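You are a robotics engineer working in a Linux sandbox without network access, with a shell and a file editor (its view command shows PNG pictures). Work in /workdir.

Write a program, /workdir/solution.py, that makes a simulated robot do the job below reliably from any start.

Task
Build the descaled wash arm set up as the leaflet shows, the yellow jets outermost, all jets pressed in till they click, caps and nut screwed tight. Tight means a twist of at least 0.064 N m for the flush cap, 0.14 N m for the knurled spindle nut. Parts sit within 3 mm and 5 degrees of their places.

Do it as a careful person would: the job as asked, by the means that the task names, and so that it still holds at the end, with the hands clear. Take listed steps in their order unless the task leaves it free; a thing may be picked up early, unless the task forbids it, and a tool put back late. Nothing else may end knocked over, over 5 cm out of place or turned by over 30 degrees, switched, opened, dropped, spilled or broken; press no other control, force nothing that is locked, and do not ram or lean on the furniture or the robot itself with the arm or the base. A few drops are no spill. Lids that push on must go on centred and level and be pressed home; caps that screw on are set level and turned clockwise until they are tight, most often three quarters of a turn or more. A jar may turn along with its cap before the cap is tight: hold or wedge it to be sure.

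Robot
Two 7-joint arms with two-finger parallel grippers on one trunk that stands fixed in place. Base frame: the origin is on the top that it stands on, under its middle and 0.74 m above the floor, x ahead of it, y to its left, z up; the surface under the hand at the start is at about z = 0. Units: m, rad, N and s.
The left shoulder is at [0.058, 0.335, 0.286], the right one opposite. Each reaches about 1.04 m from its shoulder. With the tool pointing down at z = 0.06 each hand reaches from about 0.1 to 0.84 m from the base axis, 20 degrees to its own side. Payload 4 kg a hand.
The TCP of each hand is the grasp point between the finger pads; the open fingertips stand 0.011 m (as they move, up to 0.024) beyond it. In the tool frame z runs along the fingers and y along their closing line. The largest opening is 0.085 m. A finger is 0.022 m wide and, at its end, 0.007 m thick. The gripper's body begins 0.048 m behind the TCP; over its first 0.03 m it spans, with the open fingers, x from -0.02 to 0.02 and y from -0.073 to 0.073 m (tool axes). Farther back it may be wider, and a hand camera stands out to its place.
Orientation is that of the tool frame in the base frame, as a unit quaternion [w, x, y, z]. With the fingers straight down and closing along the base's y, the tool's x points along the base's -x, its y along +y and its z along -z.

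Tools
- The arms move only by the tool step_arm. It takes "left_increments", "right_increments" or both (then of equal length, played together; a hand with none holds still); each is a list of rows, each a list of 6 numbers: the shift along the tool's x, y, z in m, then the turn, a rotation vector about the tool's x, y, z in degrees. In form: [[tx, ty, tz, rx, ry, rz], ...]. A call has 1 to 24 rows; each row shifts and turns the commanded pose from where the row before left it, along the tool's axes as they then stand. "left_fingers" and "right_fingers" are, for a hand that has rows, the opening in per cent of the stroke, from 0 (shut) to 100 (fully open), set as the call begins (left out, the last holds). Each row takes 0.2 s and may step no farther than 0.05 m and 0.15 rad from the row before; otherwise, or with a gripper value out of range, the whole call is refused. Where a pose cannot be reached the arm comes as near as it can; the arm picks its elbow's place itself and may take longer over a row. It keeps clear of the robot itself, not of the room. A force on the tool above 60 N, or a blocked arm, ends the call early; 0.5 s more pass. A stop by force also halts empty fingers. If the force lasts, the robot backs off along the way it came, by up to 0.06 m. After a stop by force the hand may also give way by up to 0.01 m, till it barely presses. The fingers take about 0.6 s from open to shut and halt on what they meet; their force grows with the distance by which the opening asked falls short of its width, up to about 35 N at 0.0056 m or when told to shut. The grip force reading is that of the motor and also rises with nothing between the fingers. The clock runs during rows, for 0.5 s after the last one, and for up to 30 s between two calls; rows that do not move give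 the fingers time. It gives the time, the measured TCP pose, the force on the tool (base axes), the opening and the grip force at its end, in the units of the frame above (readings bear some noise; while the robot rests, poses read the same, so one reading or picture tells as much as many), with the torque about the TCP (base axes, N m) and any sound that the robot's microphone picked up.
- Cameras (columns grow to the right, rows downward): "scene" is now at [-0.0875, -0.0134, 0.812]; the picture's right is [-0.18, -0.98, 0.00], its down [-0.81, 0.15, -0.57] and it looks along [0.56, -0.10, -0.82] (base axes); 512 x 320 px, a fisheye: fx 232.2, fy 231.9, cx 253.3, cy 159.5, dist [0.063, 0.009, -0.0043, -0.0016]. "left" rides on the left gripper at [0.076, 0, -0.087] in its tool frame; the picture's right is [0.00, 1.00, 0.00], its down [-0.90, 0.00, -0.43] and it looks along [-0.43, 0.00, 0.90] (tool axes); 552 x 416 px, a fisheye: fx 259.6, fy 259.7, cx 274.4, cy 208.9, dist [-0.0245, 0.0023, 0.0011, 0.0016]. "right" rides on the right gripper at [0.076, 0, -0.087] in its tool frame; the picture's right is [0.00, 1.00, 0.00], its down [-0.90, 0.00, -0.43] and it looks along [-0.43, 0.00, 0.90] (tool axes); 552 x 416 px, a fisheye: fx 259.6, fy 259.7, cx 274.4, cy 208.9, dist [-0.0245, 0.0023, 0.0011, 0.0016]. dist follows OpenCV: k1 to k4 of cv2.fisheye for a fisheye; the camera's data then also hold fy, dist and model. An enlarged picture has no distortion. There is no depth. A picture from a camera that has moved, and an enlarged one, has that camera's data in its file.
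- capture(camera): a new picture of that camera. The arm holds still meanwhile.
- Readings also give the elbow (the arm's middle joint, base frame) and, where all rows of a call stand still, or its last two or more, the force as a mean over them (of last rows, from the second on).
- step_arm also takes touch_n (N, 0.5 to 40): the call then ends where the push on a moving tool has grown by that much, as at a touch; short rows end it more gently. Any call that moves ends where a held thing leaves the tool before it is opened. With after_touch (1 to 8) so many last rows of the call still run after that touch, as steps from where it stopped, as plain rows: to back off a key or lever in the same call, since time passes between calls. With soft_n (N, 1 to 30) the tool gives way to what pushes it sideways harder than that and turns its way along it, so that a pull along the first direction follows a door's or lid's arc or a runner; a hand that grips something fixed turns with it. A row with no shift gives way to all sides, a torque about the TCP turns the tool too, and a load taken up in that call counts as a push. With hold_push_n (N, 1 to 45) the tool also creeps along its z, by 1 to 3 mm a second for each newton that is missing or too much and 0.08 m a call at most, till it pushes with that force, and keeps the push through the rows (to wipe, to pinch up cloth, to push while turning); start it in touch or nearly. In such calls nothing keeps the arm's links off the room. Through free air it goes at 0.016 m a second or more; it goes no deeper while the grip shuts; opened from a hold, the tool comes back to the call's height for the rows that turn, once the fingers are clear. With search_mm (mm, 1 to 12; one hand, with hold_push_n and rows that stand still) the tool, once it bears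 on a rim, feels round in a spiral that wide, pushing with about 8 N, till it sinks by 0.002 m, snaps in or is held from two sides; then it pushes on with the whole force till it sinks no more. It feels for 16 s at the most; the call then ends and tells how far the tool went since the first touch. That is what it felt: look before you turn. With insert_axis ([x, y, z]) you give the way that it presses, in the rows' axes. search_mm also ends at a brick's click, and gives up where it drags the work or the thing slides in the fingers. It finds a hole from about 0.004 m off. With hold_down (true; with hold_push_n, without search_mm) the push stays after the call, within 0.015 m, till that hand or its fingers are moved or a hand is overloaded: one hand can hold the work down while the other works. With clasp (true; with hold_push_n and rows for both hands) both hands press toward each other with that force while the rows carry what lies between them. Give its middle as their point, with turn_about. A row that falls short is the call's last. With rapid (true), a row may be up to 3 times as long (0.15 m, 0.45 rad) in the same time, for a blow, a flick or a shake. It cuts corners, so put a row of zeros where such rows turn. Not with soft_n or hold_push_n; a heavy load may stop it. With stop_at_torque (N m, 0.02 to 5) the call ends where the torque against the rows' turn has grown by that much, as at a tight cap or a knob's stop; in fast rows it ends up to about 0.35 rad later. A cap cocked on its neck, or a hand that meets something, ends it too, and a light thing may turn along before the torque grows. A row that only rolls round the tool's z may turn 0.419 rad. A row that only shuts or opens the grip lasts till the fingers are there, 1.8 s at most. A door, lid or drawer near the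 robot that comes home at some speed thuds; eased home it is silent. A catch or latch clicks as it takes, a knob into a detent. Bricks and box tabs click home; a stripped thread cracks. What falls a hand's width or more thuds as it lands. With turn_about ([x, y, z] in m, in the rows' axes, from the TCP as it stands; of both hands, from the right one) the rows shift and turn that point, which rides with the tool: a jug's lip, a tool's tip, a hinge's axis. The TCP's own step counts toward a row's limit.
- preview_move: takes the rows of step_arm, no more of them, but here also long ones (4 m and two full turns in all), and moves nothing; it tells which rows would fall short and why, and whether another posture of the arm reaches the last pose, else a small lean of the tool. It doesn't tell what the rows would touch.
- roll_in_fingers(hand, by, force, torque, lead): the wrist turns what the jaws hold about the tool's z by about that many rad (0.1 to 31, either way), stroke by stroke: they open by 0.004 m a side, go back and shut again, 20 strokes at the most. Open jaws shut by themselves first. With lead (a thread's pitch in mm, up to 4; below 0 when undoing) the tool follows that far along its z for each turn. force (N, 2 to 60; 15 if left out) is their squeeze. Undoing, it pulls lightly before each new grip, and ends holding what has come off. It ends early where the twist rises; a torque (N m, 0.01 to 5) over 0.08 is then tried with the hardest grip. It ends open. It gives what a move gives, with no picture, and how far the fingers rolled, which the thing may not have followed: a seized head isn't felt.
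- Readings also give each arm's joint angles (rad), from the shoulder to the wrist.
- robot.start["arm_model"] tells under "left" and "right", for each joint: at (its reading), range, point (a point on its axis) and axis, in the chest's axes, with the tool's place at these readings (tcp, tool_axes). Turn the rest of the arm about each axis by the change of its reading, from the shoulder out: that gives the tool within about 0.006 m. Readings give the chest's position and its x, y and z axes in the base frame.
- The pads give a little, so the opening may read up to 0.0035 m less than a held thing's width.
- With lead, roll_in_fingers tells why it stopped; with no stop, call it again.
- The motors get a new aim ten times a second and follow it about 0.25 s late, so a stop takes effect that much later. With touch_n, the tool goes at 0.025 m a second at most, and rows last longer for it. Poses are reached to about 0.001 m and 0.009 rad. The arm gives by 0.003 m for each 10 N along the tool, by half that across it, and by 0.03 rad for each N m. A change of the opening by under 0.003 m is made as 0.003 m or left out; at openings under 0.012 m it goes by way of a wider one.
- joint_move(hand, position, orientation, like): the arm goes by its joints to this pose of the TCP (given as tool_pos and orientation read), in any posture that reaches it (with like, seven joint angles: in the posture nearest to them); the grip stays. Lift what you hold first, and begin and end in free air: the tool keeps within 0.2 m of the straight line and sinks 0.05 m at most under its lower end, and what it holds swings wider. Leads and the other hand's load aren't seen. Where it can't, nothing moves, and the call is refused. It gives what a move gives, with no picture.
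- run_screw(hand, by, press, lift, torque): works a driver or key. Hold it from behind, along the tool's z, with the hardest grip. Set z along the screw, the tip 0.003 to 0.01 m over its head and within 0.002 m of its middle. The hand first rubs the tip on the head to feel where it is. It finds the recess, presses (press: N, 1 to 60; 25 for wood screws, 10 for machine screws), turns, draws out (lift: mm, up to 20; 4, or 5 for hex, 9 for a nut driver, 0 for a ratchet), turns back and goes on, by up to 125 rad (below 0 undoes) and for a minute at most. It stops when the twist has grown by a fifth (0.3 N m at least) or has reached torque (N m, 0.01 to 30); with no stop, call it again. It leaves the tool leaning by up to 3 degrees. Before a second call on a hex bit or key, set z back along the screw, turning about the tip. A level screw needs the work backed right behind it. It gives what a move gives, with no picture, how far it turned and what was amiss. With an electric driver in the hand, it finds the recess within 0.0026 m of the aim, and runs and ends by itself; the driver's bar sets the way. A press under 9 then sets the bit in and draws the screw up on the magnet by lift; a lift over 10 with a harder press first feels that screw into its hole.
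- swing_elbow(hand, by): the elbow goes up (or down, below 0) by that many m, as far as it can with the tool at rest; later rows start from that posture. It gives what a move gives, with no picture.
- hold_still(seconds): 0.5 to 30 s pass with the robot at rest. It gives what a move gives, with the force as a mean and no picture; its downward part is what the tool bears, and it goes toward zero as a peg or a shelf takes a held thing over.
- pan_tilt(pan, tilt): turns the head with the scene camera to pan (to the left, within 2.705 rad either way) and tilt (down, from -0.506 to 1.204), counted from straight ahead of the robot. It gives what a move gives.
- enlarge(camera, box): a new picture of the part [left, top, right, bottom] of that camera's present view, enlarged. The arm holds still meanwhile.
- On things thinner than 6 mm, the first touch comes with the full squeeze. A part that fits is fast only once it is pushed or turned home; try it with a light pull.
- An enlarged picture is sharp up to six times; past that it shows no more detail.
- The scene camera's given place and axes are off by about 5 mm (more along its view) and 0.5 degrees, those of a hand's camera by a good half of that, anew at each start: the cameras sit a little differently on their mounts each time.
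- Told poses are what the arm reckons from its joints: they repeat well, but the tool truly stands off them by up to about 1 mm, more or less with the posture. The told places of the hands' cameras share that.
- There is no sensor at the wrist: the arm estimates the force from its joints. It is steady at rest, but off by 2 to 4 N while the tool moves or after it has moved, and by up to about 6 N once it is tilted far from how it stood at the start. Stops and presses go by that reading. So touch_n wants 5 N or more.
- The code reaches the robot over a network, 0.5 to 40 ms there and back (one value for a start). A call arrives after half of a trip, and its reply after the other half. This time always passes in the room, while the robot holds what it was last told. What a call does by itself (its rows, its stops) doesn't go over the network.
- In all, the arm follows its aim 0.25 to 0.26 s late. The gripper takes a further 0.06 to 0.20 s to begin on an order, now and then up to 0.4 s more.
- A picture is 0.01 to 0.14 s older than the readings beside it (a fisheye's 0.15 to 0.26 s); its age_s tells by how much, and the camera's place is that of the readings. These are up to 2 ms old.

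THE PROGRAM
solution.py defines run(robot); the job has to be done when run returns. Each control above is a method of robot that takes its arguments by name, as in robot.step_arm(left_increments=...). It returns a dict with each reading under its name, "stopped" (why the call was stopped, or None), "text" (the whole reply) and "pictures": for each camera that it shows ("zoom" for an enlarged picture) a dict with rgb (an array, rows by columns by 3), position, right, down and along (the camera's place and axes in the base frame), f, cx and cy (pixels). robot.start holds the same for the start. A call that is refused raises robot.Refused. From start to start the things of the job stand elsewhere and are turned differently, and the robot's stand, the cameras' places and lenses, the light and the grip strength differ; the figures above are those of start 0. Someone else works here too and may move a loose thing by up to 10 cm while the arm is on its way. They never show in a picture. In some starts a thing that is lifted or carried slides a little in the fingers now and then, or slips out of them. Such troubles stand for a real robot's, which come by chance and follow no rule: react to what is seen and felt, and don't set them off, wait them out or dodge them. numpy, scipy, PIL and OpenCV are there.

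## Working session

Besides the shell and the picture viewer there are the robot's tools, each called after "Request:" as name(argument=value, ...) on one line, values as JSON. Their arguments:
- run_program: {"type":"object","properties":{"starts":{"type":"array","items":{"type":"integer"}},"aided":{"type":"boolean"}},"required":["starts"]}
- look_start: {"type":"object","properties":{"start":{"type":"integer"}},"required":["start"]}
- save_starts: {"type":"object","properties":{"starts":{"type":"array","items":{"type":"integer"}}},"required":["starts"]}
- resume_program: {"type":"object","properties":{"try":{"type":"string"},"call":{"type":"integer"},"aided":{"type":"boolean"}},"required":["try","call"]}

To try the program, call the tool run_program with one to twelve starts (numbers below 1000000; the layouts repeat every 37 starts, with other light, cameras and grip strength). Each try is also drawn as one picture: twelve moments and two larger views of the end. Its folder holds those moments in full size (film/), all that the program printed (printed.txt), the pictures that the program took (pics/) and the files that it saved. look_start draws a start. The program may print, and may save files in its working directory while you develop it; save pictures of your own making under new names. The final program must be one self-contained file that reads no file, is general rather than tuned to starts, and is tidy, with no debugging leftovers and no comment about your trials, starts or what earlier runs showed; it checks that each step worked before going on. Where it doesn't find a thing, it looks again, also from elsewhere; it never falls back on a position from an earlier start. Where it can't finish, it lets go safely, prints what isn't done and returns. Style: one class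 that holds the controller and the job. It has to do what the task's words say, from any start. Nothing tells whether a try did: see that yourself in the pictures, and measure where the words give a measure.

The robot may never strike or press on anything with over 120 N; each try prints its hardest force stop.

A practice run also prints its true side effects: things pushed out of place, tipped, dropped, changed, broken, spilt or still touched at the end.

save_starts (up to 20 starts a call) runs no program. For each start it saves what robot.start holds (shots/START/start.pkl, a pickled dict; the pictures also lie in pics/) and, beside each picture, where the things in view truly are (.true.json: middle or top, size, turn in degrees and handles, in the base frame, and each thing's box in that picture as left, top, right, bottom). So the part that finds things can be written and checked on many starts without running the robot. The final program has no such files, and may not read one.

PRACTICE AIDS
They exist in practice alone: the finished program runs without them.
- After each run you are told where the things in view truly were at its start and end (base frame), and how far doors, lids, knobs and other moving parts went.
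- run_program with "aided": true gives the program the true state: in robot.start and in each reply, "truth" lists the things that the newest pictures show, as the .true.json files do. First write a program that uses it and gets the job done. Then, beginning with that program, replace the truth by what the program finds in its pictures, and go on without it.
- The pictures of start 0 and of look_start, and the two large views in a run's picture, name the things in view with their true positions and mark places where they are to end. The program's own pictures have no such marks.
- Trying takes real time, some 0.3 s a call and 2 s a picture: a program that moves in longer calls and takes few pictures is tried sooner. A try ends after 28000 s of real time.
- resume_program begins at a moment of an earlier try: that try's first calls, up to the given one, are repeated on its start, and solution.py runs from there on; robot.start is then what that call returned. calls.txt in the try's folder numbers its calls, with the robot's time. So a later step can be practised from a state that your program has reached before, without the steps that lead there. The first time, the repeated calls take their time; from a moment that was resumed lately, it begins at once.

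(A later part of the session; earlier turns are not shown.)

```bash
cd /workdir; cat src/20_world*; cat src/30_move*; cat src/40_pic*
```

```text
    # ---- What is in the way

    def set_plate(self, plate):
        """The plate with its spindle and cradles, and the walls of the corner that it is bolted in."""
        self.plate = plate
        self.room = [block(plate, (-2000, 2000), (LEFT_WALL, 2000), (0, 2000)),
                     block(plate, (BACK_WALL, 2000), (-2000, 2000), (0, 2000)),
                     block(plate, (-35, 35), (-200, 200), (0, 10)), post(plate, 0, 0, 22, (0, 19)),
                     post(plate, 0, 0, 14, (0, SHOULDER_TOP)), post(plate, 0, 0, 6, (0, SPINDLE_TOP))]
        for x, y in SIDES:
            self.room += [block(plate, (0, 26.5 * x), (142 * y, 158 * y), (0, 38)),
                          block(plate, (19 * x, 26.5 * x), (142 * y, 158 * y), (0, 57)),
                          post(plate, 24 * x, 185 * y, 5, (0, 12))]

    @staticmethod
    def part_solids(kind, pose):
        if kind in BARS:
            bar = BARS[kind]
            studs = [post(pose, 0, sign * y, bar.stud, (0, bar.stud_top)) for y in bar.studs for sign in (-1, 1)]
            return studs + [block(pose, (-bar.side, bar.side), (-bar.reach, bar.reach), (0, bar.deck)),
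                            post(pose, 0, 0, bar.radius, (0, bar.height))]
        profile = SHAPES[kind].profile
        return [post(pose, 0, 0, radius, (low, high)) for (radius, low), (upper, high) in zip(profile, profile[1:])
                if high - low > 1]

    @staticmethod
    def part_spheres(kind):
        if kind in BARS:
            bar = BARS[kind]
            return np.array([(0, y, 12, bar.side + 6) for y in np.linspace(8 - bar.reach, bar.reach - 8, 27)]
                            + [(0, 0, 12, bar.radius + 3)])
        shape = SHAPES[kind]
        return np.array([(0, 0, shape.height / 2, math.hypot(shape.radius, shape.height / 2))])

    def solids_of(self, parts, but=()):
        return [solid for part in parts if not any(part is other for other in but)
                for solid in self.part_solids(part.kind, part.pose)]

    def solids(self, *but):
        """Everything known to stand on or around the table, but for the given parts and the held one."""
        but += (self.held.part,) if self.held else ()
        return self.stand + self.room + self.fixtures + self.solids_of(self.parts, but)

    def hand_gaps(self, poses, opening, solids):
        """Clearance of the fingers and of the rest of the hand."""
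        return [sphere_gaps(carry(poses, spheres[:, :3]), spheres[:, 3], solids, far).min(axis=1)
                for spheres, far in zip(hand_spheres(opening), (6.0, 25.0))]

    def capsules(self, hand):
        """An arm as it stands, as (start, end, radius)."""
        pose, places, _ = (value[0] for value in self.chain(hand, self.joints(hand)[None]))
        return [(places[0], places[1], 60), (places[1], places[3], 60), (places[3], places[5], 58),
                (places[5], carry(pose, (0, 0, -150)), 60), (*carry(pose, [(20, 0, -130), (0, 0, -40)]), 88)]

    def arm_gaps(self, hand, postures, solids, load=None, parked=True):
        """Spheres of the arm with the clearance of each: of the links from everything, of the hand and its load
        from the two arms. parked: the other arm will make way."""
        poses, places, _ = self.chain(hand, postures)
        shares = np.linspace(0, 1, 6)[:, None]
        links = np.concatenate([places[:, None, a] + shares * (places[:, None, b] - places[:, None, a])
                                for a, b in ((1, 3), (3, 5))], axis=1)[:, 2:]
        radii = np.array([58, 58, 58, 66, 66, 58, 54, 52, 52, 60])
        gaps = sphere_gaps(links, radii, [solid for solid in solids if solid.high[2] > 100 or solid.low[2] < -50])
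        spheres = HAND_OUTLINE if load is None else np.vstack([HAND_OUTLINE, load])
        centres = carry(poses, spheres[:, :3])
        own = [segment_distance(centres, places[:, None, a], places[:, None, b]) for a, b in ((0, 1), (1, 3))]
        gaps = np.hstack([gaps, np.minimum(*own) - spheres[:, 3] - 62])
        centres, radii = np.concatenate([links, centres], axis=1), np.append(radii, spheres[:, 3])
        for start, end, radius in self.capsules(HANDS[hand == 'left'])[:1 if parked else None]:
            gaps = np.minimum(gaps, segment_distance(centres, start, end) - radii - radius - 10)
        return centres, gaps

    def load_spheres(self, hand):
        if self.held is None or self.held.hand != hand:
            return None
        spheres = self.part_spheres(self.held.part.kind)
        return np.column_stack([carry(np.linalg.inv(self.held.grip), spheres[:, :3]), spheres[:, 3]])

    def travel_gaps(self, hand, postures, solids):
        """Spheres of the whole arm and its load with the clearance of each. A load has to stay over the table."""
        load = self.load_spheres(hand)
        fingers, body = hand_spheres(self.opening(hand))
        spheres = np.vstack([fingers[::3], body] + ([] if load is None else [load]))
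        centres = carry(self.chain(hand, postures)[0], spheres[:, :3])
        gaps = sphere_gaps(centres, spheres[:, 3], solids, 35.0)
        if load is not None:
            gaps[:, -1] = np.minimum(gaps[:, -1], carry(np.linalg.inv(self.plate), centres[:, -1])[:, 0] - TABLE_EDGE)
        links, link_gaps = self.arm_gaps(hand, postures, solids, load, parked=False)
        return np.concatenate([centres, links], axis=1), np.hstack([gaps, link_gaps])

    def posture_costs(self, hand, postures, solids):
        """How awkward postures are; infinite where they can't be used."""
        slack, gaps = self.slack(hand, postures), self.arm_gaps(hand, postures, solids)[1].min(axis=1)
        costs = 10 * np.sum(np.maximum((0.5, 0.3, 0.5, 0.25, 0.5, 0.25, 0.5) - slack, 0) ** 2, axis=1)
        costs += 2 * np.maximum(1 - gaps / 50, 0) ** 2 + 3 * np.maximum(0.45 - np.abs(postures[:, 5]), 0)
        costs += 0.3 * np.maximum(np.abs(postures[:, 1]) - 0.8, 0) + 60 * np.maximum(0.09 - slack.min(axis=1), 0)
        return np.where((slack.min(axis=1) > 0.03) & (gaps > 0), costs, np.inf)

    def postures_for(self, hand, poses, costs, solids, rise=0.0, most=120):
        """Good postures for tool poses from which the tool can go straight up by rise, as arrays of pose
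        numbers, joint angles at the top and costs."""
        postures, index = self.rough_postures(hand, poses)
        usable = self.slack(hand, postures).min(axis=1) > -0.03
        postures, index = np.clip(postures[usable], *(self.arms[hand].limits + (0.04, -0.04)).T), index[usable]
        rough = self.posture_costs(hand, postures, solids) + costs[index]
        order = np.argsort(rough)[:np.isfinite(rough).sum()]
        kinds = index[order] * 4 + 2 * (postures[order, 1] > 0) + (postures[order, 2] > 0)
        order = order[np.sort(np.unique(kinds, return_index=True)[1])][:most]
        postures, index = postures[order], index[order]
        worst, rise = np.zeros(len(index)), np.broadcast_to(rise, len(poses))[index]
        for share in np.linspace(0, 1, 1 + math.ceil(rise.max(initial=0) / 45)):
            postures, reached = self.follow(hand, postures, raised(poses[index], share * rise))
            worst = np.maximum(worst, np.where(reached, self.posture_costs(hand, postures, solids), np.inf))
        good = np.isfinite(worst)
        return index[good], postures[good], (worst + costs[index])[good]

    @staticmethod
    def joint_distance(first, second):
        return np.linalg.norm((first - second) * (1, 1.3, 0.8, 1, 0.6, 0.7, 0.3), axis=-1)

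    # ---- Moving

    def leg_postures(self, start, end):
        levers = (600, 700, 500, 600, 330, 350, 200 if self.held and self.held.part.kind in BARS else 90)
        return np.linspace(start, end, 3 + int(np.linalg.norm((end - start) * levers) / 14))

    def route(self, hand, goal, detour=False):
        """Postures that lead to the goal along straight joint moves, clear of everything. detour: not the plain way."""
        start, solids = self.joints(hand), self.solids()
        ends = np.array([start, goal])
        (end_centres, end_gaps), end_poses = self.travel_gaps(hand, ends, solids), self.chain(hand, ends)[0]

        def free(postures, margin):
            centres, gaps = self.travel_gaps(hand, postures, solids)
            relief = end_gaps - 3 + 0.12 * np.linalg.norm(centres[:, None] - end_centres, axis=3)
            return (gaps > np.minimum(margin, relief.min(axis=1))).all(axis=1)

        tries = ((28, 0, 0), (28, 40, 0.15), (20, 120, 0.4), (12, 300, 0.8), (6, 500, 1.3))
        for margin, count, spread in tries[2 * detour:]:
            shares = np.append([0, 0, 1, 1], self.random.uniform(-0.05, 1.05, count))[:, None]
            nodes = start + shares * (goal - start)
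            nodes[4:] += self.random.normal(0, spread, (count, 7))
            poses = self.chain(hand, nodes)[0]
            poses[:, 2, 3] = np.maximum(poses[:, 2, 3], end_poses[:, 2, 3].min()) + np.append(
                [50, 120, 50, 120], self.random.uniform(0, 150 + 200 * spread, count))
            for _ in range(2):
                nodes = self.follow(hand, nodes, poses)[0]
            nodes = nodes[self.slack(hand, nodes).min(axis=1) > 0.1]
            nodes = np.vstack([ends, nodes[free(nodes, margin + 3)]])
            heights = self.chain(hand, nodes)[0][:, 2, 3]
            costs = self.joint_distance(nodes[:, None], nodes) + 0.3 + (0.004 if self.held else 0) * heights
            costs[0, 1] += 9 * detour
            checked = set()
            while len(checked) < 60 + count:
                before = dijkstra(costs, indices=0, return_predecessors=True)[1]
                if before[1] < 0:
                    break
                path = [1]
                while path[0]:
                    path.insert(0, before[path[0]])
                for a, b in zip(path, path[1:]):
                    if (a, b) not in checked:
                        checked.add((a, b))
                        leg = self.leg_postures(nodes[a], nodes[b])
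                        if not (free(leg[::4], margin).all() and free(leg, margin).all()):
                            costs[a, b] = costs[b, a] = np.inf
                            break
                else:
                    return [posture for a, b in zip(path, path[1:])
                            for posture in self.split_leg(hand, nodes[a], nodes[b])]
        return None

    def split_leg(self, hand, start, end):
        """Cuts a joint move into pieces along which the tool stays near the straight line."""
        tips = self.chain(hand, np.linspace(start, end, 15))[0][:, :3, 3]
        if (np.abs(end - start).max() < 1.9 and segment_distance(tips, tips[0], tips[-1]).max() < 120
                and tips[:, 2].min() > tips[[0, -1], 2].min() - 25):
            return [end]
        middle = (start + end) / 2
        return self.split_leg(hand, start, middle) + self.split_leg(hand, middle, end)

    def travel(self, hand, goal):
        """Takes the arm to a posture through free air."""
        self.make_way(hand, goal)
        for attempt in range(5):
            path = self.route(hand, goal, attempt > 1)
            if path is None:
                break
            if all(self.joint_leg(hand, posture) for posture in path):
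                return
            if self.held:
                self.check_held()
        raise Trouble(f'the {hand} arm finds no way')

    def joint_leg(self, hand, posture, halvings=2):
        """One straight joint move, in pieces if it is refused; tells whether it ends in the posture."""
        pose = self.chain(hand, posture[None])[0][0]
        x, y, z, w = Rotation.from_matrix(pose[:3, :3]).as_quat().tolist()
        try:
            reply = self.call('joint_move', hand=hand, position=((pose[:3, 3] + self.offsets[hand]) / 1000).tolist(),
                              orientation=[w, x, y, z], like=posture.tolist())
        except self.robot.Refused:
            pieces = (self.joints(hand) + posture) / 2, posture
            return halvings > 0 and all(self.joint_leg(hand, piece, halvings - 1) for piece in pieces)
        return not reply['stopped'] and np.abs(self.joints(hand) - posture).max() < 0.45

    def make_way(self, hand, goal):
        """Parks the other arm if it is near the way to a posture."""
        leg = np.linspace(self.joints(hand), goal, 12)
        poses, places, _ = self.chain(hand, leg)
        points = np.concatenate([places[:, 3:], poses[:, None, :3, 3]], axis=1)
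        other = HANDS[hand == 'left']
        if self.parked != other and any((segment_distance(points, start, end) < radius + 280).any()
                                        for start, end, radius in self.capsules(other)[2:]):
            self.park(other)
        if self.parked == hand:
            self.parked = None

    def park(self, hand):
        """Takes an arm up and away from the work."""
        now, solids = self.joints(hand), self.solids()
        goals = np.array([(swing, lean, twist, 1.3, 0, 1.6, roll) for swing in np.arange(-2.7, 2.8, 0.3)
                          for lean in (-0.3, 0, 0.3) for twist in np.arange(-2.4, 2.5, 0.4)
                          for roll in [np.clip(now[6], -2.5, 2.5)]])
        poses, places, _ = self.chain(hand, goals)
        rivals = [self.arms[HANDS[hand == 'left']].base, self.plate[:3, 3]]
        distance = sum(np.minimum(np.linalg.norm((points - rival)[:, :2], axis=1), 750)
                       for points in (poses[:, :3, 3], places[:, 3]) for rival in rivals)
        costs = 0.3 * self.joint_distance(goals, now) - distance / 150
        costs[self.travel_gaps(hand, goals, solids)[1].min(axis=1) < 34] = np.inf
        costs += self.posture_costs(hand, goals, solids)
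        for goal in goals[np.argsort(costs)[:3]]:
            path = self.route(hand, goal)
            if path and all(self.joint_leg(hand, posture) for posture in path):
                self.parked = hand
                return

    def glide(self, hand, goal, stride=20.0, opening=None, **options):
        """Moves the tool straight to a pose, stride mm a row; gives the reason if the move is stopped."""
        start = self.tool(hand)
        shift = goal[:3, 3] - start[:3, 3]
        turn = Rotation.from_matrix(start[:3, :3].T @ goal[:3, :3]).as_rotvec(degrees=True)
        count = max(1, math.ceil(max(np.linalg.norm(shift) / stride, np.linalg.norm(turn) / min(stride, 6))))
        rows = [np.append(shift @ (start @ turned(turn, k / count))[:3, :3] / 1000, turn) / count for k in range(count)]
        for k in range(0, count, 24):
            stopped = self.step(hand, rows[k:k + 24], opening, **options)['stopped']
            if stopped:
                return stopped
        return None

    def step(self, hand, rows, opening=None, **options):
        if opening is not None:
            options[hand + '_fingers'] = float(np.clip(100 * opening / FULL_OPENING, 0, 100))
        return self.call('step_arm', **{hand + '_increments': np.asarray(rows, float).tolist()}, **options)

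    def set_fingers(self, hand, opening):
        return self.step(hand, np.zeros((3, 6)), opening)

    def settle(self, hand, goal):
        """Moves the tool to a pose in free air and takes out what is left of the error."""
        for _ in range(3):
            error = np.linalg.inv(self.tool(hand)) @ goal
            if np.linalg.norm(error[:3, 3]) < 0.35 and Rotation.from_matrix(error[:3, :3]).magnitude() < 0.006:
                return
            if self.glide(hand, goal):
                raise Trouble(f'the {hand} hand was stopped')
        if np.linalg.norm(self.tool(hand)[:3, 3] - goal[:3, 3]) > 2:
            raise Trouble(f'the {hand} hand falls short')

    # ---- Pictures

    def picture(self, camera, shot, depth=np.inf):
        """A camera's picture with its lens, its told pose and a mask of where the robot does not hide the view
        up to a depth."""
        left, _, right = np.linalg.svd(np.column_stack([shot['right'], shot['down'], shot['along']]))
        view = Record(camera=camera, rgb=np.ascontiguousarray(shot['rgb']),
                      told=frame(np.multiply(shot['position'], 1000) - self.offsets[camera], left @ right),
                      focus=np.array([shot['f'], shot.get('fy', shot['f'])]), middle=np.array([shot['cx'], shot['cy']]),
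                      lens=shot['dist'] if shot.get('model') == 'fisheye' else None)
        spheres = [(*place, 22) for place in np.linspace(*MAST, 30)] + [(0, 0, 20, 52), (30, 0, 95, 45)]
        for hand in HANDS:
            for start, end, radius in self.capsules(hand)[:3 if hand == camera else None]:
                spheres += [(*place, radius) for place in np.linspace(start, end, 8)]
            spheres += [(*self.arms[hand].base[:2], height, 52) for height in (15, 60, 110)]
        if camera in HANDS:
            own = np.vstack(hand_spheres(self.opening(camera)))
            own = own[(own[:, 0] < 30) & (own[:, 2] > -100)]
            spheres += list(np.column_stack([carry(self.tool(camera), own[:, :3]), own[:, 3]]))
        view.free, view.slopes = np.ones(view.rgb.shape[:2], np.uint8), {}
        spheres = np.array(spheres)
        self.mask(view, spheres[np.linalg.norm(spheres[:, :3] - view.told[:3, 3], axis=1) - spheres[:, 3] < depth])
        return view

    def eye(self, view):
        return view.told @ self.mounts[view.camera]

    def project(self, view, points, eye=None):
        """Pixels of points; those behind the camera fall far outside of the picture."""
        local = carry(np.linalg.inv(self.eye(view) if eye is None else eye), points)
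        if view.lens is None:
            return view.middle + view.focus * local[..., :2] / np.maximum(local[..., 2:], 1.0)
        spread = np.maximum(np.linalg.norm(local[..., :2], axis=-1, keepdims=True), 1e-9)
        angle = np.minimum(np.arctan2(spread, local[..., 2:]), 1.6)
        bent = angle * np.polyval(np.append(view.lens[::-1], 1), angle ** 2)
        return view.middle + view.focus * local[..., :2] * bent / spread

    def mask(self, view, spheres):
        eye = self.eye(view)
        rays = spheres[:, :3] - eye[:3, 3]
        across = unit(np.cross(rays, eye[:3, 0] + 0.01))
        upright = unit(np.cross(rays, across))
        turn = np.linspace(0, 2 * np.pi, 12, endpoint=False)[:, None, None]
        rims = spheres[:, :3] + 1.08 * spheres[:, 3:] * (across * np.cos(turn) + upright * np.sin(turn))
        ahead = rays @ eye[:3, 2] > np.maximum(0.2 * np.linalg.norm(rays, axis=1), spheres[:, 3])
        for rim in np.swapaxes(self.project(view, rims[:, ahead]), 0, 1):
            cv2.fillConvexPoly(view.free, np.clip(rim, -3000, 3000).round().astype(np.int32), 0)

    @staticmethod
    def sample(image, pixels):
        pixels = np.clip(pixels, -9, 9999).astype(np.float32)
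        return cv2.remap(image, pixels[..., 0], pixels[..., 1], cv2.INTER_LINEAR)

    def from_above(self, view, grid):
        """The picture's colours at a grid of points, and where these are in view."""
        pixels = self.project(view, grid)
        seen = self.sample(view.free.astype(np.float32), pixels) > 0.99
        return self.sample(view.rgb.astype(np.float32), pixels), seen

    @staticmethod
    def match_outline(evidence, grid, pitch, paint, reach, yaws):
        """Best pose on the grid for a template; paint gives its weights at x and y of its own frame."""
        steps = np.arange(-(reach // pitch), reach // pitch + 1) * pitch
        rows, columns = np.meshgrid(steps, steps, indexing='ij')
        basis = frame(axes=np.column_stack([unit(grid[1, 0] - grid[0, 0]), unit(grid[0, 1] - grid[0, 0]), UP]))
        best = (-np.inf, None)
        for yaw in yaws:
            cos, sin = math.cos(math.radians(yaw)), math.sin(math.radians(yaw))
            weights = paint(cos * rows + sin * columns, cos * columns - sin * rows).astype(np.float32)
            scores = cv2.filter2D(evidence.astype(np.float32), -1, weights, borderType=cv2.BORDER_CONSTANT)
            spot = np.unravel_index(np.argmax(scores), scores.shape)
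            score = scores[spot] / weights[weights > 0].sum()
            if score > best[0]:
                best = (score, frame(grid[spot] * (1, 1, 0)) @ basis @ turned(UP, yaw))
        return best

    def find_plate(self, views):
        """The plate's rough pose: a dark strip with a bright collar in its middle."""
        pitch = 4.0
        grid = table_grid(np.eye(4), (50, 750), (-600, 800), pitch, 10)
        evidence, weight = 0.0, 0.0
        for view in views:
            colours, seen = self.from_above(view, grid)
            if seen.mean() > 0.05:
                table = np.percentile(colours[seen], 70, axis=0)
                dark = np.clip((0.62 - (colours / table).max(axis=2)) / 0.1, -1, 1)
                evidence, weight = evidence + dark * seen, weight + seen

        def paint(x, y):
            outside = np.maximum(np.abs(x) - 35, np.abs(y) - 200)
            return np.select([np.hypot(x, y) < 22, outside < 0, outside < 20], [-1.0, 1.0, -0.6 - (np.abs(y) > 200)])
        evidence = evidence / np.maximum(weight, 1) + 0.6 * (weight > 0)
        return self.match_outline(evidence, grid, pitch, paint, 230, np.arange(-75, 76, 1.5))
```

```bash
cd /workdir; cat src/41_look* src/42_fit* src/43_find*
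```

```text
    def zoom(self, camera, target, size):
        """An enlarged picture of a place, about size mm across."""
        whole = self.lenses[camera]
        eye = self.tool(camera) @ CAMERA
        height, width = whole.rgb.shape[:2]
        distance = np.linalg.norm(target - eye[:3, 3])
        span = 2 * whole.focus[0] * math.atan2(size / 2, distance)
        span = int(np.clip(span, 60, height))
        left, top = np.clip(self.project(whole, target, eye) - span / 2, 0, (width - span, height - span)).astype(int)
        reply = self.call('enlarge', camera=camera, box=[int(v) for v in (left, top, left + span, top + span)])
        return self.picture(camera, reply['pictures']['zoom'], distance + size / 2)

    @staticmethod
    def hidden(eyes, targets, solids, margin):
        """For camera places and targets, whether something comes within the margin of the line of sight."""
        rays = eyes - targets
        points = np.reshape(targets, (-1, 1, 3)) + (3 + 2 * margin) * unit(rays)[:, None]
        points = points + 0.8 * np.linspace(0, 1, 32)[:, None] ** 2 * rays[:, None]
        return sphere_gaps(points, 0, solids, margin + 1).min(axis=1) < margin

    def look(self, target, distance, size, hands=HANDS, lean=15, earlier=(), but=(), off=20):
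        """Takes a hand camera to a view of a place that leans from the vertical by about so many degrees and differs
        from the earlier views, and gives the picture. off: the place's angle from the tool's z in that view."""
        solids, options = self.solids(), []
        ray = turned(EY, -off)[:3, 2]
        axes = np.array([turned(UP, yaw) @ turned(EX, side) @ turned(EY, 180 + slant) for yaw in range(0, 360, 20)
                         for slant in (-20, -5, 10, 25, 40) for side in (-20, 0, 20)] * 2)[:, :3, :3]
        ranges = distance * np.repeat([1, 1.25], len(axes) // 2)
        eyes = target - ranges[:, None] * (axes @ ray)
        costs = ((angle_between(eyes - target, UP) - lean) / 15) ** 2 + 4 * (ranges / distance - 1)
        costs += 6 * self.hidden(eyes, target, self.solids(*but), 4.0)
        for view in earlier:
            costs += 4 * np.maximum(1 - angle_between(eyes - target, view.told[:3, 3] - target) / 35, 0)
            costs += 1.5 * np.maximum(1 - angle_between(axes[:, :, 1], view.told[:3, 0]) / 90, 0)
        for hand in hands:
            poses = frame(eyes - axes @ CAMERA[:3, 3], axes)
            fingers, body = hand_spheres(FULL_OPENING)
            spheres = np.vstack([fingers[::4], body])
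            clear = np.flatnonzero(sphere_gaps(carry(poses, spheres[:, :3]), spheres[:, 3], solids, 30.0).min(axis=1) > 20)
            index, postures, totals = self.postures_for(hand, poses[clear], costs[clear], solids, most=300)
            totals += 0.4 * self.joint_distance(postures, self.joints(hand)) + (self.parked == hand)
            options += [(total, hand, posture) for total, posture in zip(totals, postures)]
        for _, hand, posture in sorted(options, key=lambda option: option[0])[:40:13]:
            try:
                self.travel(hand, posture)
            except Trouble:
                continue
            self.set_fingers(hand, FULL_OPENING)
            return self.zoom(hand, target, size)
        return None

    def looks(self, targets, hands=HANDS, lean=25, but=()):
        """Pictures by one camera from different sides, of targets given as place, distance and size."""
        views = []
        for target in targets:
            view = views and self.look(*target, [views[0].camera], lean, views, but)
            view = view or self.look(*target, hands, lean, views, but)
            views += [view] if view else []
        if not views:
            raise Trouble('no camera gets a view')
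        return views


    # ---- Fitting figures to the edges in pictures

    @staticmethod
    def slopes(colours, blur):
        """Colour gradients along the columns and the rows."""
        smooth = cv2.GaussianBlur(colours.astype(np.float32), (0, 0), blur)
        return [cv2.Sobel(smooth, -1, *order, scale=1 / 8) for order in ((1, 0), (0, 1))]

    def seek_edges(self, view, eye, points, directions, span):
        """For points of a figure's edges: the edge's normal in the picture, how many mm off along it a real edge
        lies, how distinct that is (-1 where the point is out of view), and the size of a pixel there."""
        pixels = self.project(view, points, eye)
        normals = unit(self.project(view, points + 0.1 * directions, eye) - pixels)[:, ::-1] * (1, -1)
        scale = np.maximum((points - eye[:3, 3]) @ eye[:3, 2], 1) / view.focus[0]
        coarse = 2 ** int(np.clip(math.log2(span / np.median(scale) / 3), 0, 2))
        if coarse not in view.slopes:
            view.slopes[coarse] = [slope * coarse ** 0.7 for slope in self.slopes(view.rgb, 1.1 * coarse)]
        reach = np.clip(span / np.median(scale) / coarse, 1.5, 30)
        steps = np.arange(-math.ceil(reach) - 1, math.ceil(reach) + 2)
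        places = pixels[:, None] + normals[:, None] * steps[:, None] * coarse
        right, down = (self.sample(slope, places) for slope in view.slopes[coarse])
        cos, sin = normals.T[:, :, None, None]
        strength = np.linalg.norm(right * cos + down * sin, axis=2)
        clean = np.maximum(strength - 1.5 * np.linalg.norm(right * sin - down * cos, axis=2), 0)[:, 1:-1]
        before, here, after = strength[:, :-2], strength[:, 1:-1], strength[:, 2:]
        peaks = (here > before) & (here >= after)
        offsets = steps[1:-1] + peaks * 0.5 * (after - before) / np.maximum(2 * here - before - after, 1e-6)
        distinct = peaks * clean ** 2 / (clean ** 2 + 2.25)
        best = np.arange(len(points)), np.argmax(
            distinct * (1 + clean) ** 0.3 * np.exp(-(offsets / reach) ** 2), axis=1)
        seen = (self.sample(view.free, places[:, [0, -1]]) > 0).all(axis=1)
        return normals, offsets[best] * coarse * scale, np.where(seen, distinct[best], -1), scale

    def fit(self, kind, pose, views, freedom, span=2.0, axes=np.eye(3), mount=0.0, solids=()):
        """Moves a figure until its edges lie on those in the pictures. Gives its pose, the share of its edges that
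        are found, and the camera's mount. freedom: how far the pose may be off along and about the axes, in mm and
        degrees; span: how far off edges are sought at first; mount: how far the camera may sit off its place;
        solids: what may hide edges."""
        thing, pivot = FIGURES[kind], frame(carry(pose, 10 * UP), axes)
        play = np.concatenate([freedom, mount * np.array([0.5, 0.5, 1, 0.08, 0.08, 0.08]), [0.5, 0.5] * len(views)])
        values, start, moved = np.zeros(len(play)), np.linalg.inv(pivot) @ pose, np.eye(4)
        for span in np.geomspace(span, 0.5, 3 + round(4 * math.log(span / 0.5))):
            normal, pull, shares = np.eye(len(play)), -values / np.maximum(play, 1e-9), []
            for k, view in enumerate(views):
                own = slice(12 + 2 * k, 14 + 2 * k)
                eye = self.eye(view) @ moved @ frame((*values[own], 0))
                points, directions = visible_edges(thing, carry(np.linalg.inv(pose), eye[:3, 3]))
                points = carry(pose, points)
                free = ~self.hidden(eye[:3, 3], points, solids, 0.0)
                if not free.any():
                    shares.append(0.0)
                    continue
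                points, directions = points[free], directions[free]
                normals, offsets, distinct, scale = self.seek_edges(view, eye, points, directions @ pose[:3, :3].T, span)
                local = carry(np.linalg.inv(eye), points)
                push = np.column_stack([normals, -np.sum(normals * local[:, :2], axis=1) / local[:, 2]])
                shift, rows = push @ eye[:3, :3].T @ axes, np.zeros((len(points), len(play)))
                rows[:, :12] = np.hstack([shift, np.radians(np.cross(carry(np.linalg.inv(pivot), points), shift)),
                                          -push, -np.radians(np.cross(local, push))])
                rows[:, own] = -normals
                rows *= play
                distinct = np.maximum(distinct, 0) / max(np.sum(distinct >= 0), 40)
                weights = 200 * distinct / (1 + (offsets / (0.7 * np.maximum(span, scale))) ** 2) ** 2
                normal, pull = normal + rows.T @ (rows * weights[:, None]), pull + rows.T @ (weights * offsets)
                shares.append(distinct @ np.exp(-(offsets / np.maximum(0.5, 0.8 * scale)) ** 2))
            values += play * np.linalg.solve(normal, pull)
            pose = pivot @ frame(values[:3]) @ turned(values[3:6], 1) @ start
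            moved = frame(values[6:9]) @ turned(values[9:12], 1)
        return Record(kind=kind, pose=pose, support=np.mean(shares), mount=self.mounts[views[0].camera] @ moved)

    # ---- Recognising round parts

    @staticmethod
    def likeness(kind, colours):
        """How well colours suit a kind of thing, from 0 to 1."""
        red, green, blue = np.moveaxis(colours, -1, 0) / (colours.max(axis=-1) + 12)
        hues = {'red': (red - np.maximum(green, blue) - 0.3) / 0.15, 'blue': (blue - red - 0.3) / 0.15,
                'yellow': np.minimum(np.minimum(red, green) - blue - 0.28, red - green + 0.1) / 0.12,
                'green': (green - np.maximum(red, blue) - 0.14) / 0.12}
        if kind in HUES:
            return np.clip(hues[HUES[kind]], 0, 1)
        shade = {'cap': (125 - colours.max(axis=-1)) / 60, 'washer': (colours.min(axis=-1) - 60) / 40,
                 'nut': (colours.max(axis=-1) - 40) / 40}[kind]
        if kind == 'nut':
            hues['blue'] = np.minimum(hues['blue'], 0.5)
        return np.clip(np.minimum(shade, 1 - np.max(list(hues.values()), axis=0)), 0, 1)

    def edge_field(self, colours, seen):
        """Direction of the edges as a complex number of twice their normal's angle, as large as they are distinct."""
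        right, down = self.slopes(colours, 0.8)
        slope = down + 1j * right
        parts = np.dstack([(slope ** 2).sum(axis=2).real, (slope ** 2).sum(axis=2).imag, (abs(slope) ** 2).sum(axis=2)])
        real, imaginary, size = cv2.GaussianBlur(parts, (0, 0), 0.6).transpose(2, 0, 1)
        size += 0.25 * cv2.dilate(size, np.ones((5, 5), np.uint8))
        return (real + 1j * imaginary) / (size + 2.25) * cv2.erode(seen.astype(np.uint8), np.ones((5, 5), np.uint8))

    @staticmethod
    def template(kind, pose, eye, flat, margin):
        """How a round part looks from a place, as three layers of weights for the edge field's two parts and for the
        colour. flat: from places to cells; margin: the number of cells on each side of the middle."""
        layers = np.zeros((3, 2 * margin + 1, 2 * margin + 1), np.float32)
        points, directions = visible_edges(FIGURES[kind], carry(np.linalg.inv(pose), eye))
        runs = directions @ pose[:3, :3].T @ flat @ (1, 1j)
        wanted = -runs ** 2 / (abs(runs) + 1e-6) / (abs(runs).sum() + 15)
        cells = tuple((carry(pose, points) @ flat).round().astype(int).T + margin)
        np.add.at(layers[0], cells, wanted.real)
        np.add.at(layers[1], cells, wanted.imag)
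        rings = (carry(pose, SHAPES[kind].rings) @ flat).round().astype(np.int32)[..., ::-1] + margin
        for pair in zip(rings, rings[1:]):
            cv2.fillConvexPoly(layers[2], cv2.convexHull(np.vstack(pair)), 1)
        halo = cv2.dilate(layers[2], np.ones((9, 9), np.uint8)) - layers[2]
        layers[2] = 0.6 * layers[2] / layers[2].sum() - 0.6 * (kind in HUES) * halo / halo.sum()
        return np.dstack(layers)

    def guesses(self, kind, views, centre, reach=13.0, pitch=0.8):
        """The poses near a place in which a round part best explains the pictures."""
        shape, half, margin = SHAPES[kind], round((reach + 8) / pitch), round(26 / pitch)
        poses = TILTS[TILTS[:, 2, 2] > (-0.01 if shape.symmetric else -2)] @ frame(-shape.height / 2 * UP)
        sight = unit(self.eye(views[0])[:3, 3] - centre)
        steps = np.arange(-reach, reach + 0.1, pitch)
        shifts = np.array(list(itertools.product(steps, steps, np.arange(-12, 19, 1.5 * pitch))))
        shifts = shifts[:, :2] @ along(centre, sight)[:3, :2].T + shifts[:, 2:] * sight
        feet = np.array([self.foot_level(kind, pose) for pose in poses])[:, None] + centre[2] + shifts[:, 2]
        scores = 0.03 * np.minimum(feet + 1, 0)
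        for view in views:
            eye = self.eye(view)[:3, 3]
            plane, extent = along(centre, eye - centre), ((-half - margin - 0.25) * pitch, (half + margin + 0.3) * pitch)
            colours, seen = self.from_above(view, table_grid(plane, extent, extent, pitch / 2, 0))
            colours, seen = cv2.resize(colours, None, fx=0.5, fy=0.5, interpolation=cv2.INTER_AREA), seen[::2, ::2]
            field, flat = self.edge_field(colours, seen), plane[:3, :2] / pitch
            layers = np.dstack([field.real, field.imag, np.where(seen, self.likeness(kind, colours), 0.5)])
            maps = [cv2.matchTemplate(layers.astype(np.float32), self.template(kind, pose, eye - centre, flat, margin),
                                      cv2.TM_CCORR) for pose in poses]
            rows, columns = np.clip((shifts @ flat).round().astype(int) + half, 0, 2 * half).T
            scores += np.array(maps)[:, rows, columns] / len(views)
        best, found = scores.max(axis=1), []
        for _ in range(6):
            k = np.argmax(best)
            found.append(frame(centre + shifts[np.argmax(scores[k])]) @ poses[k])
            best[angle_between(poses[:, :3, 2], poses[k, :3, 2]) < 22] = -np.inf
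        return found

    # ---- Finding things in wide views

    def find_leaflet(self, views):
        """The leaflet as a solid, from its boldest print."""
        dark = np.vstack([np.linspace(*stroke, 8) for stroke in LEAFLET_PRINT])
        light = np.array([(up, y) for up in (22, 74) for y in np.linspace(-50, -192, 8)] + [(50, -204), (50, -32)] * 2
                         + [(up + 15 * side, y) for up, y in dark[32:] for side in (-1, 1)]
                         + [(up - 19, y + 4) for up, y in dark[16:24]])
        points = np.column_stack([np.vstack([dark, light]), np.zeros(len(dark) + len(light))])
        weights = np.append(np.full(len(dark), 1 / len(dark)), np.full(len(light), -1 / len(light)))
        shades = []
        for view in views:
            grey = cv2.GaussianBlur(view.rgb.mean(axis=2, dtype=np.float32), (0, 0), 2)
            paper = cv2.dilate(grey, np.ones((51, 51), np.uint8))
            shades.append(np.clip(2 * (0.75 - grey / (paper + 1)) / 0.3, -0.5, 1) * view.free)
        best = self.plate @ frame((280, -30, 0))
        for steps in ((np.arange(-90, 91, 10), np.arange(-200, 201, 10), np.arange(-18, 19, 3)),
                      (np.arange(-8, 9, 2), np.arange(-12, 13, 3), np.arange(-3, 3.1, 0.75))):
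            x, y, yaw = np.array(list(itertools.product(*steps))).T
            poses = best @ frame(np.column_stack([x, y, 0 * x])) @ turned(UP, yaw)
            places = carry(poses @ turned(EY, LEAFLET_LEAN - 90), points)
            best = poses[np.argmax(sum(self.sample(shade, self.project(view, places)) @ weights
                                       for view, shade in zip(views, shades)))]
        reach = (-LEAFLET_REACH - 4, LEAFLET_REACH + 4)
        return [block(best @ turned(EY, LEAFLET_LEAN), (-4, 40), reach, (0, LEAFLET_HEIGHT + 5)),
                block(best, (40, 195), reach, (0, 70))]

    def mosaic(self, views, grid, evidence):
        """Evidence drawn from the colours on a level grid, mainly from the view that is most nearly overhead."""
        total, weight = 0.0, 1e-9
        for view in views:
            colours, seen = self.from_above(view, grid)
            share = seen * np.exp(-(angle_between(view.told[:3, 3] - grid, UP) / 20) ** 2)
            total, weight = total + share * evidence(colours), weight + share
        return total / weight

    def find_boards(self, views):
        """The blue boards and the arm rest, as solids."""
        solids = []
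        for board in BOARDS:
            grid = table_grid(self.plate, (-160, 340), board.zone, 2.0, 8)
            blue = self.mosaic(views, grid, lambda colours: self.likeness('board', colours))

            def paint(x, y, size=board.size):
                outside = np.maximum(np.abs(x) - size[0], np.abs(y) - size[1])
                return np.select([outside < -12, outside < 0, outside < 10], [0.2, 1.0, -1.0])
            score, pose = self.match_outline(blue, grid, 2.0, paint, 140, np.arange(-30, 30.1, 1))
            if score > 0.3:
                solids += [block(pose, x, y, (0, top)) for x, y, top in board.blocks]
                solids += [post(pose, x, y, radius, (0, top)) for x, y, radius, top in board.posts]
        return solids

    def find_bar(self, kind, views):
        """A wash arm, by its row of dark ports or brass nozzles; None if the pictures don't show it."""
        bar, pitch = BARS[kind], 2.0
        disc, small = (cv2.getStructuringElement(cv2.MORPH_ELLIPSE, (size, size)) for size in (11, 5))

        def studs(colours):
            if kind == 'thin arm':
                brass = self.likeness('bush', colours).astype(np.float32)
                return cv2.dilate(cv2.morphologyEx(brass, cv2.MORPH_TOPHAT, disc[::2, ::2].repeat(2, 0)), small)
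            around = cv2.morphologyEx(colours, cv2.MORPH_CLOSE, disc)
            holes = np.clip((0.65 - colours.max(axis=2) / (around.min(axis=2) + 1)) / 0.2, 0, 1)
            return cv2.dilate((holes * self.likeness('washer', around)).astype(np.float32), small)

        def paint(x, y):
            off = np.hypot(x[..., None], np.abs(y)[..., None] - bar.studs).min(axis=2)
            return np.select([off < 5, (off > 15) & (off < 19)], [1.0, -0.2])
        grid = table_grid(self.plate, (-260, 380), (-400, 400), pitch, bar.stud_top + 9)
        score, pose = self.match_outline(self.mosaic(views, grid, studs), grid, pitch, paint, 200,
                                         np.arange(-90, 90, 1.0))
        return Record(kind=kind, pose=raised(pose, 9), placed=False, doubted=False) if score > 0.5 else None

    def spots(self, view, level):
        """Places at a height where a picture suggests round parts, as records."""
        pitch, found = 1.5, []
        eye = self.eye(view)
        middle = carry(np.linalg.inv(self.plate), eye[:3, 3] - eye[:3, 2] * eye[2, 3] / min(eye[2, 2], -0.3))
        grid = table_grid(self.plate, *(middle[:2, None] + (-340, 340)), pitch, level)
        colours, seen = self.from_above(view, grid)
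        x, y, _ = carry(np.linalg.inv(self.plate), grid).transpose(2, 0, 1)
        seen &= angle_between(eye[:3, 3] - grid, UP) < 50
        seen &= x > TABLE_EDGE if level == ON_TABLE else (np.abs(x) < 45) & (np.abs(y) < 220)
        field, rings = self.edge_field(colours, seen), []
        for turn in np.exp(2j * np.pi * np.arange(20) / 20):
            rim = (field / turn ** 2).real
            rings.append(np.max([np.roll(rim, (-round(step.real), -round(step.imag)), (0, 1))
                                 for step in turn * np.arange(12.5, 18, pitch) / pitch], axis=0))
        rings = np.sort(np.clip(rings, 0, 0.5), axis=0)[2:14].mean(axis=0) / 0.5
        disc = cv2.getStructuringElement(cv2.MORPH_ELLIPSE, (11, 11)).astype(np.float32)
        for kinds in LOOKALIKES:
            if kinds[0] in HUES:
                scores = cv2.GaussianBlur(seen * self.likeness(kinds[0], colours), (0, 0), 6 / pitch)
            else:
                tinted = np.max([self.likeness(kind, colours) for kind in HUES], axis=0)
                scores = rings * (cv2.filter2D(tinted, -1, disc / disc.sum()) < 0.6)
            for _ in range(12):
                cell = np.unravel_index(np.argmax(scores), scores.shape)
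                if scores[cell] < 0.4:
                    break
                found.append(Record(kinds=kinds, place=grid[cell], score=scores[cell],
                                    slant=10 + angle_between(eye[:3, 3] - grid[cell], UP)))
                scores[np.linalg.norm(grid - grid[cell], axis=2) < 18] = 0
        return found

    def shows(self, view, place, solids):
        """Whether a picture has a free view of a place."""
        around = place + np.array([(x, y, 0) for x in (-12, 0, 12) for y in (-12, 0, 12)])
        return (self.sample(view.free, self.project(view, around)[None]).all()
                and not self.hidden(view.told[None, :3, 3], place, solids, 0.0)[0])

    def judge(self, kind, pose, views, freedom, span, solids):
        """Fits a round part to the pictures; its support also tells how well the colours suit it."""
        part = self.fit(kind, pose, views, freedom, span, solids=solids)
        core = carry(part.pose, SHAPES[kind].core)
        shares = [self.likeness(kind, colours[seen & ~self.hidden(view.told[:3, 3], core, solids, 0.0)])
                  for view in views for colours, seen in [self.from_above(view, core[None])]]
        part.support *= min(np.concatenate(shares + [[0]]).mean() / 0.6, 1.0)
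        return part

    def recognise(self, kinds, views, place, solids, *expected):
        """The loose round part that best explains the pictures near a place."""
        def judged(kind, pose, span):
            part = self.judge(kind, pose, views, (2, 2, 2, 10, 10, 10), span, solids)
            part.support *= np.clip(1.3 + sphere_gaps(carry(part.pose, SHAPES[kind].core), 0, solids).min() / 5, 0, 1)
            return part
        fits = [judged(kind, pose, 2.0) for kind in kinds for pose in self.guesses(kind, views, place) + list(expected)]
        for k in range(12):
            best = max(fits, key=lambda fit: fit.support)
            axis = best.pose[:3, 2]
            resting = unit(axis * (1, 1, 0) if abs(axis[2]) < 0.7 else axis * UP)
            axis = resting if k % 2 == 0 else unit(axis + self.random.normal(0, 0.12, 3))
            pivot = FIGURES[best.kind].height * self.random.uniform(0.4, 1) * UP
            origin = carry(best.pose, pivot) + self.random.normal(0, 0.5, 3)
            fits.append(judged(best.kind, along(origin, axis) @ frame(-pivot), 1.2))
        return max(fits, key=lambda fit: fit.support)

    def find_spots(self, views, level):
        """The places where the pictures agree that a round part may lie, the likeliest first."""
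        tall = [solid for solid in self.solids() if solid.high[2] > 20]
        spots = [spot for view in views for spot in self.spots(view, level) if self.shows(view, spot.place, tall)]
        found = []
        while spots:
            first = max(spots, key=lambda spot: spot.score)
            same = [spot.kinds == first.kinds and np.linalg.norm(spot.place - first.place) < 19 for spot in spots]
            peers, spots = list(itertools.compress(spots, same)), list(itertools.compress(spots, np.logical_not(same)))
            place = np.average([spot.place for spot in peers], 0, [spot.score / spot.slant ** 2 for spot in peers])
            witnesses = sum(self.shows(view, place, tall) for view in views)
            score = sum(spot.score for spot in peers) / (max(witnesses, len(peers)) + 0.3)
            found.append(Record(kinds=first.kinds, place=place, score=score))
        return sorted(found, key=lambda spot: -spot.score)

    @staticmethod
    def middle(part):
        return carry(part.pose, FIGURES[part.kind].height / 2 * UP)
```

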